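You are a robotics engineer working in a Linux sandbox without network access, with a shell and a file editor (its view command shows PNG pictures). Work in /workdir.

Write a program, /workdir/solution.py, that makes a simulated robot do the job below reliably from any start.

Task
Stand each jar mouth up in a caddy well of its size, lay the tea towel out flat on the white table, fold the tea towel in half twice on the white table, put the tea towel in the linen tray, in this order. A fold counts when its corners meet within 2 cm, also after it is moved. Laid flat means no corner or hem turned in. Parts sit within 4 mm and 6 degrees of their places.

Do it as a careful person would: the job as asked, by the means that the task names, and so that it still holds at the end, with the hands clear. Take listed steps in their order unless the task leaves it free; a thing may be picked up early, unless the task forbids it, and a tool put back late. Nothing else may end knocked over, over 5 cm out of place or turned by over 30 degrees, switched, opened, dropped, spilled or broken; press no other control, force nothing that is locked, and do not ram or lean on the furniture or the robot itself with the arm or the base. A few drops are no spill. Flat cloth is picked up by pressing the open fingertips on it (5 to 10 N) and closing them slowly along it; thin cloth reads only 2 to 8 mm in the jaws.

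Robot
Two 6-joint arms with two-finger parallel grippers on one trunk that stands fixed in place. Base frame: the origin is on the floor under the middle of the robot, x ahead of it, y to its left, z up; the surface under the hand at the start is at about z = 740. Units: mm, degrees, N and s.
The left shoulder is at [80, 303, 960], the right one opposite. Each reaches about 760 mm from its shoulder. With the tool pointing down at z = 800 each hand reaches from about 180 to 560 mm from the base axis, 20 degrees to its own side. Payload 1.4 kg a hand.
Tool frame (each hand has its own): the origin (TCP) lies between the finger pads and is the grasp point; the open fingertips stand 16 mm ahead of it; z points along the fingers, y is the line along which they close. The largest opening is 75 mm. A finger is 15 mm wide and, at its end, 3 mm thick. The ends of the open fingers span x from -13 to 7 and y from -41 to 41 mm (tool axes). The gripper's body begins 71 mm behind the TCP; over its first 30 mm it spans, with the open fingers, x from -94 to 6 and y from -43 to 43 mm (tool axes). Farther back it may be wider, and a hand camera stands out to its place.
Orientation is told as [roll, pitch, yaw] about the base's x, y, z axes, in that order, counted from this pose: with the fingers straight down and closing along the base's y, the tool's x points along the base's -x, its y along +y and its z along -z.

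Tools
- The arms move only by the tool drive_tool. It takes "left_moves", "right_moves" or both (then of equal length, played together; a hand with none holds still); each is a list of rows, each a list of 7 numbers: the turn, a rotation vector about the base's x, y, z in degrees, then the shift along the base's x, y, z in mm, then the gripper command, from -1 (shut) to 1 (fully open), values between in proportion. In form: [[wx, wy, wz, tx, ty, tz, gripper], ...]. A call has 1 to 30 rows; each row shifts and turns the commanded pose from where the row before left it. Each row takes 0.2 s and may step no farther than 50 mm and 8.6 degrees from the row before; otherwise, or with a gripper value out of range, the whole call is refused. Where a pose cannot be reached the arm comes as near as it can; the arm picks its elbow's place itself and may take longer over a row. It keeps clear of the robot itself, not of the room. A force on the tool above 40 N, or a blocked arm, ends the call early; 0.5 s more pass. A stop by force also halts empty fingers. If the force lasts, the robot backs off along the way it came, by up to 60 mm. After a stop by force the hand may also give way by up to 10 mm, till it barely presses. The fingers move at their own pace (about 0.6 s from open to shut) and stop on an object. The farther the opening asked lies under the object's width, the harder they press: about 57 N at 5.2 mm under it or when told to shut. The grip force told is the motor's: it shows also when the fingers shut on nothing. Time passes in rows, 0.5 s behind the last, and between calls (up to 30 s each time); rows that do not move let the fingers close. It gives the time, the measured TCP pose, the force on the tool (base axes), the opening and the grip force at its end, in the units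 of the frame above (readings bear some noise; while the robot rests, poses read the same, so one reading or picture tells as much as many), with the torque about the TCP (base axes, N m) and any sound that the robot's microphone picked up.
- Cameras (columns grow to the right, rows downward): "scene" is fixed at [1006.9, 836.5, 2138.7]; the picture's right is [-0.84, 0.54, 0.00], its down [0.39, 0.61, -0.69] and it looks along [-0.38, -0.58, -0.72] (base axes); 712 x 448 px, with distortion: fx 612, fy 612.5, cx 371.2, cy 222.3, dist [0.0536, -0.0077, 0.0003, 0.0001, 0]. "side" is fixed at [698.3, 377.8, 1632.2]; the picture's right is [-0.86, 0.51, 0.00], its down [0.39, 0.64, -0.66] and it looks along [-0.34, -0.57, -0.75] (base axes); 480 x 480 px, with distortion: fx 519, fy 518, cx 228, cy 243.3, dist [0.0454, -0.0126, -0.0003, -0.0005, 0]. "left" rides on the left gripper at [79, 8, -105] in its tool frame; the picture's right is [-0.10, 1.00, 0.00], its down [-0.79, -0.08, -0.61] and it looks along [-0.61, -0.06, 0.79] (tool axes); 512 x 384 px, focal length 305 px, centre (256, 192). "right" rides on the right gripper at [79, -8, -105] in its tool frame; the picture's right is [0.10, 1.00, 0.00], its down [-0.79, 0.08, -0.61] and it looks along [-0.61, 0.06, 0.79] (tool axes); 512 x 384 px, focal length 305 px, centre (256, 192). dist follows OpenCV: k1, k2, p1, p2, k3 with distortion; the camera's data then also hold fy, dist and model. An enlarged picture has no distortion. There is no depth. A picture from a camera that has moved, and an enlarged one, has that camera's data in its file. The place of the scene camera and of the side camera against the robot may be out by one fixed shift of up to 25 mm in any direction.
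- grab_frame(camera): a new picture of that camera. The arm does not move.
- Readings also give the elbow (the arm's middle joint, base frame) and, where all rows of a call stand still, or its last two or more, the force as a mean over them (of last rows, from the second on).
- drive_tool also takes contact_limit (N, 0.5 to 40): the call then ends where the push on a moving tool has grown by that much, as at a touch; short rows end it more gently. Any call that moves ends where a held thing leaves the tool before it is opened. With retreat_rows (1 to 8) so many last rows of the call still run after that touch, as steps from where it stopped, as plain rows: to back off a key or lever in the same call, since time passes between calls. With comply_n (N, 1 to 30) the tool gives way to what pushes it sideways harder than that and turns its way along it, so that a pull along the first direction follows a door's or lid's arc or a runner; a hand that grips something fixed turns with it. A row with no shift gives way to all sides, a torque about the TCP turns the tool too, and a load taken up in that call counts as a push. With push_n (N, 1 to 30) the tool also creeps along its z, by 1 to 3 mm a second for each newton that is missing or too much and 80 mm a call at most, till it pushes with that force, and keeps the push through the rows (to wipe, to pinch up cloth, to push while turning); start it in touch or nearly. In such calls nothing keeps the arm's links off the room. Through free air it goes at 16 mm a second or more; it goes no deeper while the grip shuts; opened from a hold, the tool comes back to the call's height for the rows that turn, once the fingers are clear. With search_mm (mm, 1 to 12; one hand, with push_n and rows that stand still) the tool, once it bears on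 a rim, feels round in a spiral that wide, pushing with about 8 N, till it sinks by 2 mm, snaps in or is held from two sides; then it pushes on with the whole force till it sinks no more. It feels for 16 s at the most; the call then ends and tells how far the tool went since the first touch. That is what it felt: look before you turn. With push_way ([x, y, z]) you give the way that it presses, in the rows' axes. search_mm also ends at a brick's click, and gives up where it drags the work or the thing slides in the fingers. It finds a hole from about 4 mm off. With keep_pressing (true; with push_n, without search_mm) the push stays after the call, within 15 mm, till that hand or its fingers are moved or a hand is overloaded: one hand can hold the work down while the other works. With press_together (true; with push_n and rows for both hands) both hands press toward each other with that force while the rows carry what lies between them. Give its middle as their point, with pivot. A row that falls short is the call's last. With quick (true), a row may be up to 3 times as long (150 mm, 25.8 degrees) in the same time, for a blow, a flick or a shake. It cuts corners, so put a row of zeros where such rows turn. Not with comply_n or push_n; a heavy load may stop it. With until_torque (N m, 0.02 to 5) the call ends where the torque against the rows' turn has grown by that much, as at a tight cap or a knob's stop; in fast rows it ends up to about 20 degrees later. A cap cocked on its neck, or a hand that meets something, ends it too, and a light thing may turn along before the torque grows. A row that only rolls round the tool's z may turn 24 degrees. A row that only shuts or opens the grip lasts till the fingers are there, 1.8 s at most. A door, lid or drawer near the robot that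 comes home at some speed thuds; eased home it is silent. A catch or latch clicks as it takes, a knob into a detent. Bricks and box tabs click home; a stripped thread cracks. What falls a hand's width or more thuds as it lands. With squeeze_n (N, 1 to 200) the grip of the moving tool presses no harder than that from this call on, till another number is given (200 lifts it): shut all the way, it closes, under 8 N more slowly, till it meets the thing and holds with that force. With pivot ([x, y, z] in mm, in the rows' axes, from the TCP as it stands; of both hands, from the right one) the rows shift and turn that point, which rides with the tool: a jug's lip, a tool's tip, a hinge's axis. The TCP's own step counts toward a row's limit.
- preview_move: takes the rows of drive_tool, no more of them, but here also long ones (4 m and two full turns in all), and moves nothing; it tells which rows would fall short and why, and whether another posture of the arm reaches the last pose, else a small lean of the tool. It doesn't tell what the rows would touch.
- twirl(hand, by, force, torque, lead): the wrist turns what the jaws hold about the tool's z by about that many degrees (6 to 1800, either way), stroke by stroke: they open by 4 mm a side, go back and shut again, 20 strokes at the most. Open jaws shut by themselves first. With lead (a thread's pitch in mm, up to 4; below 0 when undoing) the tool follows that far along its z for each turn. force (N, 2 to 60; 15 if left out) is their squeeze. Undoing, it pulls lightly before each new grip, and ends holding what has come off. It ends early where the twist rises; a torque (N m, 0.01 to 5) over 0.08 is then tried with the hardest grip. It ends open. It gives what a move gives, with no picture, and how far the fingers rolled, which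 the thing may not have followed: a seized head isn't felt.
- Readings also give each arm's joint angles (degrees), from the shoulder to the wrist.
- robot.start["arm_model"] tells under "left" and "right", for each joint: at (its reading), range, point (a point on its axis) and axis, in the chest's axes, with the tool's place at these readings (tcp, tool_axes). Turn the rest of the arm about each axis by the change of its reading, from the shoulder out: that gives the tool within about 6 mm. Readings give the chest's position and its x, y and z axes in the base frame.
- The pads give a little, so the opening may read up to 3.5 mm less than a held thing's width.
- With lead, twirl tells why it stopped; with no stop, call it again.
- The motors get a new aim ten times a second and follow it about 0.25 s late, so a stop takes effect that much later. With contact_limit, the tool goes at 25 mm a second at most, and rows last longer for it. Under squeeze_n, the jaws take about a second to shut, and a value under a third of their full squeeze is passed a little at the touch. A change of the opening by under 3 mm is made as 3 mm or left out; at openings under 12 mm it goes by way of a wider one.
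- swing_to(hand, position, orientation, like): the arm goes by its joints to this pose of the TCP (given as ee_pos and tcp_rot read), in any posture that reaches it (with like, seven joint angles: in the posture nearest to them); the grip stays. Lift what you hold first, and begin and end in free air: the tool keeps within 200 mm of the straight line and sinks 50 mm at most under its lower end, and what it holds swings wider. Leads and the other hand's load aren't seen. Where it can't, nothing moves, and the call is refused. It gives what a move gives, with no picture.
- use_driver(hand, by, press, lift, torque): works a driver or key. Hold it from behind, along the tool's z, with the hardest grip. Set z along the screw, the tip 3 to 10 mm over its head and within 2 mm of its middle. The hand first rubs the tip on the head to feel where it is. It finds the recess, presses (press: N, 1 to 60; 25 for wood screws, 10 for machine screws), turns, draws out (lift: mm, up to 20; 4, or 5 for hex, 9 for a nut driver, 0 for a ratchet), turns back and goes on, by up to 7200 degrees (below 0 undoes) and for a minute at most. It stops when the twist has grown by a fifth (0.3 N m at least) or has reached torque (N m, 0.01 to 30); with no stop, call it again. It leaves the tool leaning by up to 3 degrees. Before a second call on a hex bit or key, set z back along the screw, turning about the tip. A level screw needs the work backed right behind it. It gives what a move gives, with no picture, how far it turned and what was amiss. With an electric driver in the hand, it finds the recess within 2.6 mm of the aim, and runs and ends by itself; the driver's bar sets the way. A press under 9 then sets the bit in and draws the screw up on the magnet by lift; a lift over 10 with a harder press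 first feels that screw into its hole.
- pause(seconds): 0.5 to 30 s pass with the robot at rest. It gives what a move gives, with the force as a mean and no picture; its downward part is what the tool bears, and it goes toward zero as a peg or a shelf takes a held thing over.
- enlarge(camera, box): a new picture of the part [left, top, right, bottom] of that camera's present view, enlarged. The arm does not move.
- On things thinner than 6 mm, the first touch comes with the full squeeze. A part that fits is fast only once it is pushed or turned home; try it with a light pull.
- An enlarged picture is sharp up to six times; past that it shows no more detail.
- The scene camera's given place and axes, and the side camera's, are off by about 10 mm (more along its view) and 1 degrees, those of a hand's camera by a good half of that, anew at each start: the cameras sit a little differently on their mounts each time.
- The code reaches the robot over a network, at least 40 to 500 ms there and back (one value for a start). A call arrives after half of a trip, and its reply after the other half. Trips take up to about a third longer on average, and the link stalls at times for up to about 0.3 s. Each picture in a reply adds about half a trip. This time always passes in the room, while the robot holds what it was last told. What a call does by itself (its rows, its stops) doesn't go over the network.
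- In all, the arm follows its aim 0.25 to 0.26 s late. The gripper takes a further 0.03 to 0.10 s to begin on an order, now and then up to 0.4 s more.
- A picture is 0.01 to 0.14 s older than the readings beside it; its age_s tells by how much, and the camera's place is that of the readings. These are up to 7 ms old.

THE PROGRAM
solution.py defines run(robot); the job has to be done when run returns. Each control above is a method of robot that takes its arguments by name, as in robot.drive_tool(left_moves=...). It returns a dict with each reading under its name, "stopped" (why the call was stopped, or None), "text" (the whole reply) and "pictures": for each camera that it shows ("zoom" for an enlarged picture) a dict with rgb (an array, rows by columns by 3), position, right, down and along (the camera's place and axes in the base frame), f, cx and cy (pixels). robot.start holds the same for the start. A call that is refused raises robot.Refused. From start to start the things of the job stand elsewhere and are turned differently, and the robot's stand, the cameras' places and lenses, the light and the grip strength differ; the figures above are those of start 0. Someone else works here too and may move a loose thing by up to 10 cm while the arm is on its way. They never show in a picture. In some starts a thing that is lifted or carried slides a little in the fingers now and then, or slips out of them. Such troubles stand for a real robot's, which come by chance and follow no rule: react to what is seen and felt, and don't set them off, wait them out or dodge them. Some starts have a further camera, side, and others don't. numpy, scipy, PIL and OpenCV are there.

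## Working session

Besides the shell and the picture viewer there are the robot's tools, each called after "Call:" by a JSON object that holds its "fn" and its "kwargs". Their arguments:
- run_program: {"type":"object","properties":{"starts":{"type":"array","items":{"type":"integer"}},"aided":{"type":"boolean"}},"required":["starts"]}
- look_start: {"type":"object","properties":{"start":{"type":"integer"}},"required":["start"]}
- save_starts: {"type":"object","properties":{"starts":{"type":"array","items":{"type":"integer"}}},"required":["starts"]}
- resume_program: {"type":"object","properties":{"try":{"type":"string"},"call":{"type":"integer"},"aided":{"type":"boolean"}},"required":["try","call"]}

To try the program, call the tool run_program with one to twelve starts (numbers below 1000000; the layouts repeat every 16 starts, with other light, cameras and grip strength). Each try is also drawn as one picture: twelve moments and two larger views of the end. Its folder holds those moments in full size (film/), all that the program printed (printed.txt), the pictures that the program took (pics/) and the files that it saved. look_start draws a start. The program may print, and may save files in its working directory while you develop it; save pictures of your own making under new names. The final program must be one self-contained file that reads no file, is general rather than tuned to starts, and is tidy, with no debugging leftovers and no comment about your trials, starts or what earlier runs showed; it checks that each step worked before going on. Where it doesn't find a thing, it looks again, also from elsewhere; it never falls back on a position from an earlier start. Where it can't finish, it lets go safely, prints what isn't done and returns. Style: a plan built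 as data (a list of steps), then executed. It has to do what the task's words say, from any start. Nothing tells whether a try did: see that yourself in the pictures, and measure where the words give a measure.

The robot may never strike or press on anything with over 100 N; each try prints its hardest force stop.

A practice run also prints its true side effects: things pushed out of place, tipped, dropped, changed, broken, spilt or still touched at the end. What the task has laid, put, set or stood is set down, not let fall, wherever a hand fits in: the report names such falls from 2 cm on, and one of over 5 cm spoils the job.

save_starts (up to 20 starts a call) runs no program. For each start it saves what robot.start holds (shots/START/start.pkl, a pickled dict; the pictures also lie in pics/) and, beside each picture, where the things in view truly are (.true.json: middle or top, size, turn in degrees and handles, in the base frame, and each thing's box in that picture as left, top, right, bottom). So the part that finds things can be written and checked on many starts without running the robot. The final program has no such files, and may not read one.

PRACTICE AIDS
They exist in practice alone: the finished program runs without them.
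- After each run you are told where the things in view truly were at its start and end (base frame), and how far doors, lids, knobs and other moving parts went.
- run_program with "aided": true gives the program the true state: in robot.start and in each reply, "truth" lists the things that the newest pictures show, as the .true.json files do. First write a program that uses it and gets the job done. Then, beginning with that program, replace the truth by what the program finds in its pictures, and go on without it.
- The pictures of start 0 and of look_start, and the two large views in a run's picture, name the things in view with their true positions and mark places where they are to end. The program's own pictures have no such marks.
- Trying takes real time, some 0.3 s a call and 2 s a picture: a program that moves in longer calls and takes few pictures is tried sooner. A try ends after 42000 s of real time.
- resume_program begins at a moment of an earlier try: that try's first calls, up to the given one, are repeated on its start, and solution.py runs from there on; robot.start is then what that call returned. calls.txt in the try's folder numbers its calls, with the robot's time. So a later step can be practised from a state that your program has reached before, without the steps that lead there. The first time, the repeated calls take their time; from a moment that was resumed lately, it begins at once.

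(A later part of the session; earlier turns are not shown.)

```bash
cd /workdir; ls -la src dev; wc -l src/*.py
```

```text
dev:
total 1040
drwxr-xr-x 3 agent agent   4096 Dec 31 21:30 .
drwxr-xr-x 9 agent agent   4096 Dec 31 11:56 ..
drwxr-xr-x 2 agent agent   4096 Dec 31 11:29 __pycache__
-rwxr-xr-x 1 agent agent    138 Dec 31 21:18 c.sh
-rw-r--r-- 1 agent agent    578 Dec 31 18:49 ed.py
-rw-r--r-- 1 agent agent   4017 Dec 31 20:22 fake.py
-rw-r--r-- 1 agent agent   2273 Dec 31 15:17 harness.py
-rw-r--r-- 1 agent agent   1384 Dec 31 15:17 jr.py
-rw-r--r-- 1 agent agent   1913 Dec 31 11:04 kin.py
-rw-r--r-- 1 agent agent   1661 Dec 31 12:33 lg.py
-rw-r--r-- 1 agent agent    520 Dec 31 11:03 mont.py
-rwxr-xr-x 1 agent agent    257 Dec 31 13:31 o.sh
-rw-r--r-- 1 agent agent 720617 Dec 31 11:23 pnp.pkl
-rw-r--r-- 1 agent agent    511 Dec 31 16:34 seq.py
-rw-r--r-- 1 agent agent 117198 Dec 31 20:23 sol.py
-rw-r--r-- 1 agent agent    829 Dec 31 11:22 t1.py
-rw-r--r-- 1 agent agent   1486 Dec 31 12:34 t10.py
-rw-r--r-- 1 agent agent    940 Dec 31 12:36 t11.py
-rw-r--r-- 1 agent agent   1362 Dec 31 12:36 t12.py
-rw-r--r-- 1 agent agent   1775 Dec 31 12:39 t13.py
-rw-r--r-- 1 agent agent   1727 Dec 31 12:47 t14.py
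-rw-r--r-- 1 agent agent    968 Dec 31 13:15 t15.py
-rw-r--r-- 1 agent agent    422 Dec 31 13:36 t16.py
-rw-r--r-- 1 agent agent   1695 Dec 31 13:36 t17.py
-rw-r--r-- 1 agent agent   1591 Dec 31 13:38 t18.py
-rw-r--r-- 1 agent agent   2015 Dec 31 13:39 t19.py
-rw-r--r-- 1 agent agent   3402 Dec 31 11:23 t2.py
-rw-r--r-- 1 agent agent    600 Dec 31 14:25 t20.py
-rw-r--r-- 1 agent agent    678 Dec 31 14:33 t21.py
-rw-r--r-- 1 agent agent   1795 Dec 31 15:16 t22.py
-rw-r--r-- 1 agent agent    781 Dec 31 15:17 t23.py
-rw-r--r-- 1 agent agent    838 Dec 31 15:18 t24.py
-rw-r--r-- 1 agent agent    377 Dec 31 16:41 t25.py
-rw-r--r-- 1 agent agent    819 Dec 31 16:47 t26.py
-rw-r--r-- 1 agent agent   1048 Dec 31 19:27 t27.py
-rw-r--r-- 1 agent agent    367 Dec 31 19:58 t28.py
-rw-r--r-- 1 agent agent    681 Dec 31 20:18 t29.py
-rw-r--r-- 1 agent agent   2410 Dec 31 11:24 t3.py
-rw-r--r-- 1 agent agent   1105 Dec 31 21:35 t30.py
-rw-r--r-- 1 agent agent   2307 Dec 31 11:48 t3b.py
-rw-r--r-- 1 agent agent    715 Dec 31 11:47 t4.py
-rw-r--r-- 1 agent agent   1362 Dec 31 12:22 t5.py
-rw-r--r-- 1 agent agent    654 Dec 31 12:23 t6.py
-rw-r--r-- 1 agent agent    748 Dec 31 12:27 t7.py
-rw-r--r-- 1 agent agent    658 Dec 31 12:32 t8.py
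-rw-r--r-- 1 agent agent   1201 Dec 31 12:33 t9.py
-rw-r--r-- 1 agent agent    920 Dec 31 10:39 truth.py
-rw-r--r-- 1 agent agent   4632 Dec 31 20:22 tw.py
-rw-r--r-- 1 agent agent   2545 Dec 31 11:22 vis0.py
-rw-r--r-- 1 agent agent   1178 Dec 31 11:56 x_calib.py
-rw-r--r-- 1 agent agent    193 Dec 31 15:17 x_jars.py
-rw-r--r-- 1 agent agent   1762 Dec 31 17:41 x_r1.py
-rw-r--r-- 1 agent agent   1850 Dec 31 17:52 x_r2.py
-rw-r--r-- 1 agent agent    644 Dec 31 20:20 x_r3.py
-rw-r--r-- 1 agent agent    980 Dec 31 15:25 x_towel.py
-rw-r--r-- 1 agent agent   3808 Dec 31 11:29 xbot.py

src:
total 152
drwxr-xr-x 2 agent agent  4096 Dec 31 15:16 .
drwxr-xr-x 9 agent agent  4096 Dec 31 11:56 ..
-rw-r--r-- 1 agent agent  2388 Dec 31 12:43 00_head.py
-rw-r--r-- 1 agent agent  8887 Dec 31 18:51 10_arm.py
-rw-r--r-- 1 agent agent  6717 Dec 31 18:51 20_rig.py
-rw-r--r-- 1 agent agent  7223 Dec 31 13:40 30_view.py
-rw-r--r-- 1 agent agent 12065 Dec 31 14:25 35_calib.py
-rw-r--r-- 1 agent agent  7827 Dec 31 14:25 40_find.py
-rw-r--r-- 1 agent agent  4733 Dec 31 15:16 42_jars_see.py
-rw-r--r-- 1 agent agent  6044 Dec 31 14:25 43_close.py
-rw-r--r-- 1 agent agent  3110 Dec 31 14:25 45_room.py
-rw-r--r-- 1 agent agent  7884 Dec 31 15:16 50_station.py
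-rw-r--r-- 1 agent agent  6920 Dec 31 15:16 55_survey.py
-rw-r--r-- 1 agent agent  5747 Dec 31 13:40 60_jar_plan.py
-rw-r--r-- 1 agent agent 12415 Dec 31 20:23 62_jar_move.py
-rw-r--r-- 1 agent agent  6987 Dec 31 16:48 70_towel_see.py
-rw-r--r-- 1 agent agent  9967 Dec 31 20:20 72_towel_haul.py
-rw-r--r-- 1 agent agent  8286 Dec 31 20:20 74_towel_steps.py
    85 src/00_head.py
   187 src/10_arm.py
   137 src/20_rig.py
   144 src/30_view.py
   250 src/35_calib.py
   148 src/40_find.py
   108 src/42_jars_see.py
    99 src/43_close.py
    67 src/45_room.py
   143 src/50_station.py
   154 src/55_survey.py
   117 src/60_jar_plan.py
   242 src/62_jar_move.py
   131 src/70_towel_see.py
   210 src/72_towel_haul.py
   148 src/74_towel_steps.py
  2370 total
```

```bash
cd /workdir; cat src/00_head.py src/10_arm.py src/20_rig.py
```

```text
"""Stands the jars in their caddy, then spreads the tea towel, folds it twice and puts it in the tray.

Lengths are in mm and angles in radians, unless a name says degrees. A pose is a pair of a
position and a rotation matrix, in the robot's base frame.
"""
import itertools
from dataclasses import dataclass
from functools import cache

import cv2
import numpy as np
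from scipy.linalg import block_diag
from scipy.optimize import least_squares
from scipy.spatial.transform import Rotation

cv2.setNumThreads(1)

TABLE_Z = 740.0
UP = np.array([0.0, 0.0, 1.0])
DEG = np.pi / 180


class Trouble(Exception):
    """A step did not work out; the message says how."""


# ---------------------------------------------------------------------------------------- geometry

def norm(v):
    return np.linalg.norm(v, axis=-1)


def unit(v):
    v = np.asarray(v, float)
    return v / np.maximum(norm(v), 1e-9)[..., None]


def at_height(point, z):
    """The point or points with the same x and y, at height z."""
    xy = np.asarray(point, float)[..., :2]
    return np.concatenate([xy, np.broadcast_to(z, xy.shape[:-1])[..., None]], axis=-1)


def heading(angle):
    return np.stack([np.cos(angle), np.sin(angle), np.zeros_like(angle, dtype=float)], axis=-1)


def bearing(v):
    return np.arctan2(v[..., 1], v[..., 0])


def wrap(angle, period=2 * np.pi):
    return (angle + period / 2) % period - period / 2


def turn_about(axis, angle):
    """Rotation matrices about the x (0), y (1) or z (2) axis."""
    angle = np.asarray(angle, float)
    i, j = (axis + 1) % 3, (axis + 2) % 3
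    out = np.zeros(angle.shape + (3, 3))
    out[..., axis, axis] = 1
    out[..., i, i] = out[..., j, j] = np.cos(angle)
    out[..., j, i] = np.sin(angle)
    out[..., i, j] = -out[..., j, i]
    return out


def from_rotvec(v):
    return Rotation.from_rotvec(v).as_matrix()


def to_rotvec(matrix):
    return Rotation.from_matrix(matrix).as_rotvec()


def attitude(yaw, lean, roll=0.0):
    """Tool axes with the fingers leaning from straight down toward the heading `yaw`."""
    return turn_about(2, yaw) @ turn_about(1, np.pi - np.asarray(lean)) @ turn_about(2, roll)


def outside_prism(beside, above):
    """Distance from an upright prism, given the distances beside and above it."""
    return np.hypot(np.maximum(beside, 0), np.maximum(above, 0)) + np.minimum(np.maximum(beside, above), 0)


# --------------------------------------------------------------------------------------------- arm

SHOULDER_OUT, UPPER_ARM, FOREARM, WRIST_LINK = 20.0, 264.0, 252.25, 74.0
FOREARM_BEND = 13.76 * DEG
WRIST_TO_TCP = np.array([44.0, 0.0, 166.4])
JOINT_LOW = np.array([-146, -86, 18, -87, -87, -117]) * DEG
JOINT_HIGH = np.array([146, 116, 172, 87, 87, 117]) * DEG
JOINT_RESERVE = np.array([6, 5, 12, 3, 5, 3]) * DEG
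LEAST_WRIST_OUT = 80.0
STIFFNESS = np.array([80.0, 80.0, 80.0, 10.0, 10.0, 10.0])  # N m per radian of lag
FRICTION_LAG = np.array([0.35, 0.75, 0.5, 0.8, 0.8, 0.85]) * DEG
FRICTION_PER_LOAD = np.array([0, 0.05, 0.08, 0, 0, 0]) * DEG
GEAR_PLAY = np.array([0.19, 0.04, 0.05, 0.08, 0.06, 0.05]) * DEG
SAG_PER_LOAD = np.array([0, 0.05, 0.05, 0.45, 0.45, 0]) * DEG
FULL_OPENING = 75.0
FINGERTIP = np.array([0.0, 0.0, 16.0])
CAMERA_MOUNT = {
    "left": (np.array([79.3, 7.9, -104.7]), from_rotvec(np.array([-28.45, -31.37, 91.73]) * DEG)),
    "right": (np.array([79.3, -7.9, -104.7]), from_rotvec(np.array([-30.55, -27.72, 81.1]) * DEG)),
}

# Balls (x, y, z, radius; tool axes) that cover the hand. A finger's y counts from its pad.
FINGER_BALLS = np.array([
    [-1, 1.5, 13, 3], [4, 2, 6, 3], [-11, 2, 5, 3], [2, 4, -12, 5], [-20, 4, -13, 5],
    [-1, 8, -34, 8], [-36, 8, -33, 8], [-6, 12, -58, 13], [-42, 12, -57, 13], [-80, 12, -61, 13]])
HAND_BALLS = np.array([
    [-20, -22, -85, 28], [-20, 22, -85, 28], [-68, -22, -85, 28], [-68, 22, -85, 28],
    [-50, 0, -122, 42], [-44, 0, -166, 36], [-44, 0, -205, 38],
    [88, 0, -117, 27], [52, 0, -126, 12], [18, 0, -136, 12]])
FINGER_COUNT = 2 * len(FINGER_BALLS)
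HAND_COUNT = FINGER_COUNT + len(HAND_BALLS)

TRUNK_MIDDLE, TRUNK_HALF = np.array([57.0, 0.0]), np.array([123.0, 463.0])
TRUNK_BOTTOM, TRUNK_TOP = 838.0, 892.0
MAST_PLACE, MAST_RADIUS = np.array([-40.0, 0.0]), 35.0


class Arm:
    """Kinematics of one arm, with what has been learnt of its joints and its camera.

    Joint angles are the true ones unless a name says `read`. The motors' readings differ from
    them by fixed offsets, by sag under gravity and by gear play.
    """

    def __init__(self, name, reading):
        self.name = name
        self.side = 1 if name == "left" else -1
        self.base = np.array([60.0, 300.0 * self.side, 960.0])
        self.offset = np.zeros(6)
        self.mount_error = np.zeros(6)
        self.sense = np.zeros(6)
        self.friction = np.ones(6)
        self.take(reading)
        self.aim = self.read.copy()
        self.opening = self.width

    def take(self, reading):
        position = np.array(reading[self.name + "_ee_pos"], float)
        turn = Rotation.from_euler("xyz", reading[self.name + "_tcp_rot"], degrees=True)
        self.read = self.inverse(position, turn.as_matrix() @ attitude(0, 0))
        self.angles = list(reading[self.name + "_joint angles"])
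        self.width = reading[self.name + "_width"]
        self.grip_force = reading[self.name + "_grip_force"]
        self.force = np.array(reading[self.name + "_ft_force"], float)

    @property
    def joints(self):
        return self.to_true(self.read, self.sense)

    @property
    def pose(self):
        return self.forward(self.joints)

    @property
    def tip(self):
        return self.tip_at(self.joints)

    def tip_at(self, q):
        position, tool = self.forward(q)
        return position + tool @ FINGERTIP

    def to_true(self, read, sense):
        return read + self.offset + SAG_PER_LOAD * self.gravity_load(read) - GEAR_PLAY * sense

    def to_read(self, joints, sense):
        return joints - self.offset - SAG_PER_LOAD * self.gravity_load(joints) + GEAR_PLAY * sense

    def dead_band(self, joints):
        """How far each joint trails its command while it moves."""
        return self.friction * (FRICTION_LAG + FRICTION_PER_LOAD * abs(self.gravity_load(joints)))

    def chain(self, q):
        """A point on each joint's axis, those axes, and the tool's pose."""
        q = np.moveaxis(np.asarray(q, float), -1, 0)
        swivel = turn_about(2, q[0])
        out, across = swivel[..., 0], swivel[..., 1]

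        def link(length, pitch):
            return length * (np.sin(pitch)[..., None] * out + np.cos(pitch)[..., None] * UP)

        shoulder = self.base + SHOULDER_OUT * out
        elbow = shoulder + link(UPPER_ARM, q[1])
        wrist = elbow + link(FOREARM, q[1] + q[2] - FOREARM_BEND)
        pitched = swivel @ turn_about(1, q[1] + q[2] + q[3])
        hub = wrist + WRIST_LINK * pitched[..., 2]
        tool = pitched @ turn_about(0, q[4]) @ turn_about(2, q[5])
        points = np.stack([self.base + 0 * out, shoulder, elbow, wrist, hub, hub], axis=-2)
        axes = np.stack([swivel[..., 2], across, across, across, pitched[..., 0], tool[..., 2]], -2)
        return points, axes, hub + tool @ WRIST_TO_TCP, tool

    def forward(self, q):
        return self.chain(q)[2:]

    def inverse(self, position, tool):
        """Joint angles for tool poses; the elbow comes out straight where they are too far."""
        hub = position - tool @ WRIST_TO_TCP - self.base
        swivel = bearing(hub)
        local = turn_about(2, -swivel) @ tool
        pitch = np.arctan2(local[..., 0, 2], local[..., 2, 2]) % (2 * np.pi)
        out = norm(hub[..., :2]) - SHOULDER_OUT - WRIST_LINK * np.sin(pitch)
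        up = hub[..., 2] - WRIST_LINK * np.cos(pitch)
        cosine = (out ** 2 + up ** 2 - UPPER_ARM ** 2 - FOREARM ** 2) / (2 * UPPER_ARM * FOREARM)
        bend = np.arccos(np.clip(cosine, -1, 1))
        shoulder = np.arctan2(out, up) - np.arctan2(
            FOREARM * np.sin(bend), UPPER_ARM + FOREARM * np.cos(bend))
        elbow = bend + FOREARM_BEND
        return np.stack([swivel, shoulder, elbow, pitch - shoulder - elbow,
                         np.arcsin(np.clip(-local[..., 1, 2], -1, 1)),
                         np.arctan2(local[..., 1, 0], local[..., 1, 1])], axis=-1)

    def reach_tip(self, tip, tool):
        """Joint angles that bring the point between the fingertips to `tip`."""
        return self.inverse(tip - tool @ FINGERTIP, tool)

    def slack(self, q):
        """The least angle that any joint has left of its working range; below 0 out of reach."""
        read = q - self.offset
        pitches = np.cumsum(read[..., 1:4], axis=-1) - [0, FOREARM_BEND, 0]
        wrist_out = SHOULDER_OUT + np.sin(pitches) @ [UPPER_ARM, FOREARM, WRIST_LINK]
        ranges = np.minimum(read - JOINT_LOW, JOINT_HIGH - read) - JOINT_RESERVE
        return np.minimum(ranges.min(axis=-1), (wrist_out - LEAST_WRIST_OUT) / UPPER_ARM)

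    def jacobian(self, q, point):
        """How a point that rides on the tool shifts, and how the tool turns, with each joint."""
        points, axes, _, _ = self.chain(q)
        return np.vstack([np.cross(axes, point - points).T, axes.T])

    def gravity_load(self, q):
        """The torque of the arm's own weight on each joint, in N m."""
        points, axes, _, tool = self.chain(q)
        middles = (points[..., 1:4, :] + points[..., 2:5, :]) / 2
        links = [(middles[..., 0, :], 1.5, 2), (middles[..., 1, :], 1.0, 3),
                 (middles[..., 2, :], 0.8, 4), (points[..., 4, :] + 70 * tool[..., 2], 0.8, 6)]
        load = np.zeros(np.shape(q))
        for middle, mass, carriers in links:
            moment = np.cross(middle[..., None, :] - points, -9.81e-3 * mass * UP)
            load[..., :carriers] += (moment * axes).sum(axis=-1)[..., :carriers]
        return load

    def camera_in_tool(self):
        place, axes = CAMERA_MOUNT[self.name]
        return place + self.mount_error[:3], from_rotvec(self.mount_error[3:]) @ axes

    def camera(self, q):
        position, tool = self.forward(q)
        place, axes = self.camera_in_tool()
        return position + tool @ place, tool @ axes

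    def balls(self, q, opening):
        """Centres and radii of balls that cover the fingers, the hand and the arm, in this order."""
        points, axes, position, tool = self.chain(q)
        finger = FINGER_BALLS + [0, opening / 2, 0, 0]
        hand = np.vstack([finger, finger * [1, -1, 1, 1], HAND_BALLS])
        shoulder, elbow, wrist, hub = np.moveaxis(points[..., 1:5, :], -2, 0)
        crest = elbow + 55 * unit(np.cross(wrist - elbow, axes[..., 2, :]))
        limb = [hub - 65 * axes[..., 4, :]]
        limb += [wrist + t * (crest - wrist) for t in np.linspace(0, 1, 6)]
        limb += [elbow + t * (shoulder - elbow) for t in np.linspace(0, 0.6, 4)]
        centres = position[..., None, :] + hand[:, :3] @ np.swapaxes(tool, -1, -2)
        return (np.concatenate([centres, np.stack(limb, axis=-2)], axis=-2),
                np.concatenate([hand[:, 3], np.full(len(limb), 46.0)]))

    def own_gap(self, centres, radii):
        """Distance from the hand to the arm's own shoulder."""
        return (norm(centres - self.base) - radii)[..., :HAND_COUNT].min(axis=-1) - 80


# ------------------------------------------------------------------------------------------ motion

ROW_SHIFT, ROW_TURN, ROWS_PER_CALL = 48.0, 8.3 * DEG, 30


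def row_lengths(arm, joints):
    """The length of each step of a joint path, in rows at full speed."""
    position, tool = arm.forward(joints)
    turn = norm(to_rotvec(tool[1:] @ np.swapaxes(tool[:-1], 1, 2)))
    swing = abs(np.diff(joints, axis=0)).max(axis=1) / 1.3
    return np.maximum(norm(np.diff(position, axis=0)) / ROW_SHIFT, np.maximum(turn, swing) / ROW_TURN)


def resample(values, stations, wanted):
    return np.stack([np.interp(wanted, stations, column) for column in np.transpose(values)], axis=1)


class Rig:
    """Moves the two arms along joint paths, making up for the friction of their soft joints."""

    def __init__(self, robot):
        self.robot = robot
        self.arms = [Arm(name, robot.start) for name in ("left", "right")]

    def other(self, arm):
        return self.arms[arm is self.arms[0]]

    def call(self, control, **arguments):
        try:
            reply = getattr(self.robot, control)(**arguments)
        except self.robot.Refused as refusal:
            raise Trouble(f"{control} was refused: {refusal}") from refusal
        if "left_ee_pos" in reply:
            for arm in self.arms:
                arm.take(reply)
        return reply

    def send(self, aims, openings=None):
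        """Commands, for each arm, a series of joint aims (as read), one row each, and perhaps of openings."""
        series = {}
        for arm, joints in aims.items():
            jaws = np.full(len(joints), arm.opening) if openings is None else openings
            series[arm] = np.column_stack([[arm.aim, *np.clip(joints, JOINT_LOW, JOINT_HIGH)], [jaws[0], *jaws]])
        while True:
            lengths = np.max([row_lengths(arm, s[:, :6]) for arm, s in series.items()], axis=0)
            if lengths.max() <= 1:
                break
            steps = np.hstack([0] + [i + np.arange(1, n + 1) / n for i, n in enumerate(lengths // 1 + 1)])
            series = {arm: resample(s, np.arange(len(s)), steps) for arm, s in series.items()}
        for first in range(0, len(lengths), ROWS_PER_CALL):
            parts = {arm: s[first:first + ROWS_PER_CALL + 1] for arm, s in series.items()}
            reply = self.call("drive_tool", **{arm.name + "_moves": self.rows(arm, part) for arm, part in parts.items()})
            for arm, part in parts.items():
                arm.aim, arm.opening = part[-1, :6], part[-1, 6]
            fault = reply["stopped"] or next((key for key in reply if "out of reach" in key), None)
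            if fault:
                for arm in parts:
                    self.resync(arm)
                if reply["stopped"] or max(abs(arm.read - s[-1, :6]).max() for arm, s in series.items()) > 5 * DEG:
                    raise Trouble(f"a move fell short: {fault}")
                break

    @staticmethod
    def rows(arm, series):
        position, tool = arm.forward(series[:, :6])
        turns = to_rotvec(tool[1:] @ np.swapaxes(tool[:-1], 1, 2)) / DEG
        grips = np.clip(2 * series[1:, 6] / FULL_OPENING - 1, -1, 1)
        return np.column_stack([turns, np.diff(position, axis=0), grips]).tolist()

    def follow(self, paths, speed=1.0, press=0.0, rest=1):
        """Runs equally long joint paths together; `press` is a downward force at their end."""
        paths = {arm: np.vstack([arm.joints, path]) for arm, path in paths.items()}
        lengths = np.max([row_lengths(arm, path) for arm, path in paths.items()], axis=0)
        stations = np.concatenate([[0], np.cumsum(lengths + 1e-6)])
        pace = np.concatenate([[0.6], np.ones(int(stations[-1] / (0.92 * speed))), [0.55, 0.2]])
        wanted = stations[-1] * np.cumsum(pace) / pace.sum()
        aims, steady = {}, {}
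        for arm, path in paths.items():
            joints = resample(path, stations, wanted)
            senses = self.senses(path[0], joints, arm.sense)
            aim = arm.to_read(joints, senses) + senses * arm.dead_band(joints)
            torque = arm.jacobian(joints[-1], arm.forward(joints[-1])[0])[2] * -press / 1000
            aims[arm] = np.vstack([aim] + [aim[-1] + torque / STIFFNESS] * rest)
            arm.sense = senses[-1]
            steady[arm] = (joints[-1] - joints[max(len(joints) - 6, 0)]) * arm.sense > 3 * DEG
        self.send(aims)
        if not press:
            for arm, moved in steady.items():
                ratio = (arm.aim - arm.read) * arm.sense / arm.dead_band(arm.read)
                arm.friction[moved] *= np.clip(ratio[moved], 0.6, 1.6) ** 0.2

    @staticmethod
    def senses(start, joints, sense):
        """The direction in which each joint is travelling at each point of a path."""
        farthest, senses = start, []
        for q in joints:
            sense = np.where(abs(q - farthest) > 0.08 * DEG, np.sign(q - farthest), sense)
            farthest = np.where((q - farthest) * sense > 0, q, farthest)
            senses.append(sense)
        return np.array(senses)

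    def settle(self, goals, within=1.0, point=FINGERTIP, tries=4):
        """Nudges sticking joints till a point on each tool is that near to where it should be."""
        for _ in range(tries):
            aims = {}
            for arm, goal in goals.items():
                (position, tool), (wanted, axes) = arm.pose, arm.forward(goal)
                error = goal - arm.joints
                near = norm(position + tool @ point - wanted - axes @ point) < within
                if near and abs(error).max() < within * 0.8 * DEG:
                    continue
                moving = abs(error) > 0.07 * DEG
                sense = np.where(moving, np.sign(error), arm.sense)
                reversal = (sense - arm.sense) * (0.85 * arm.dead_band(goal) + GEAR_PLAY)
                aims[arm] = [arm.aim + moving * error + reversal] * 2
                arm.sense = sense
            if not aims:
                return
            self.send(aims)

    def set_jaws(self, openings):
        for arm, opening in openings.items():
            arm.opening = opening
        self.send({arm: [arm.aim] * 2 for arm in openings})

    def resync(self, arm):
        """Makes the command known again after a call that has shifted it by itself."""
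        position, tool = arm.forward(arm.read)
        angles = Rotation.from_matrix(tool @ attitude(0, 0).T).as_euler("xyz", degrees=True)
        arm.aim, arm.sense = arm.read.copy(), np.zeros(6)
        self.call("swing_to", hand=arm.name, position=position.tolist(), orientation=angles.tolist(),
                  like=arm.angles)

    def wait(self, seconds):
        self.call("pause", seconds=seconds)
```

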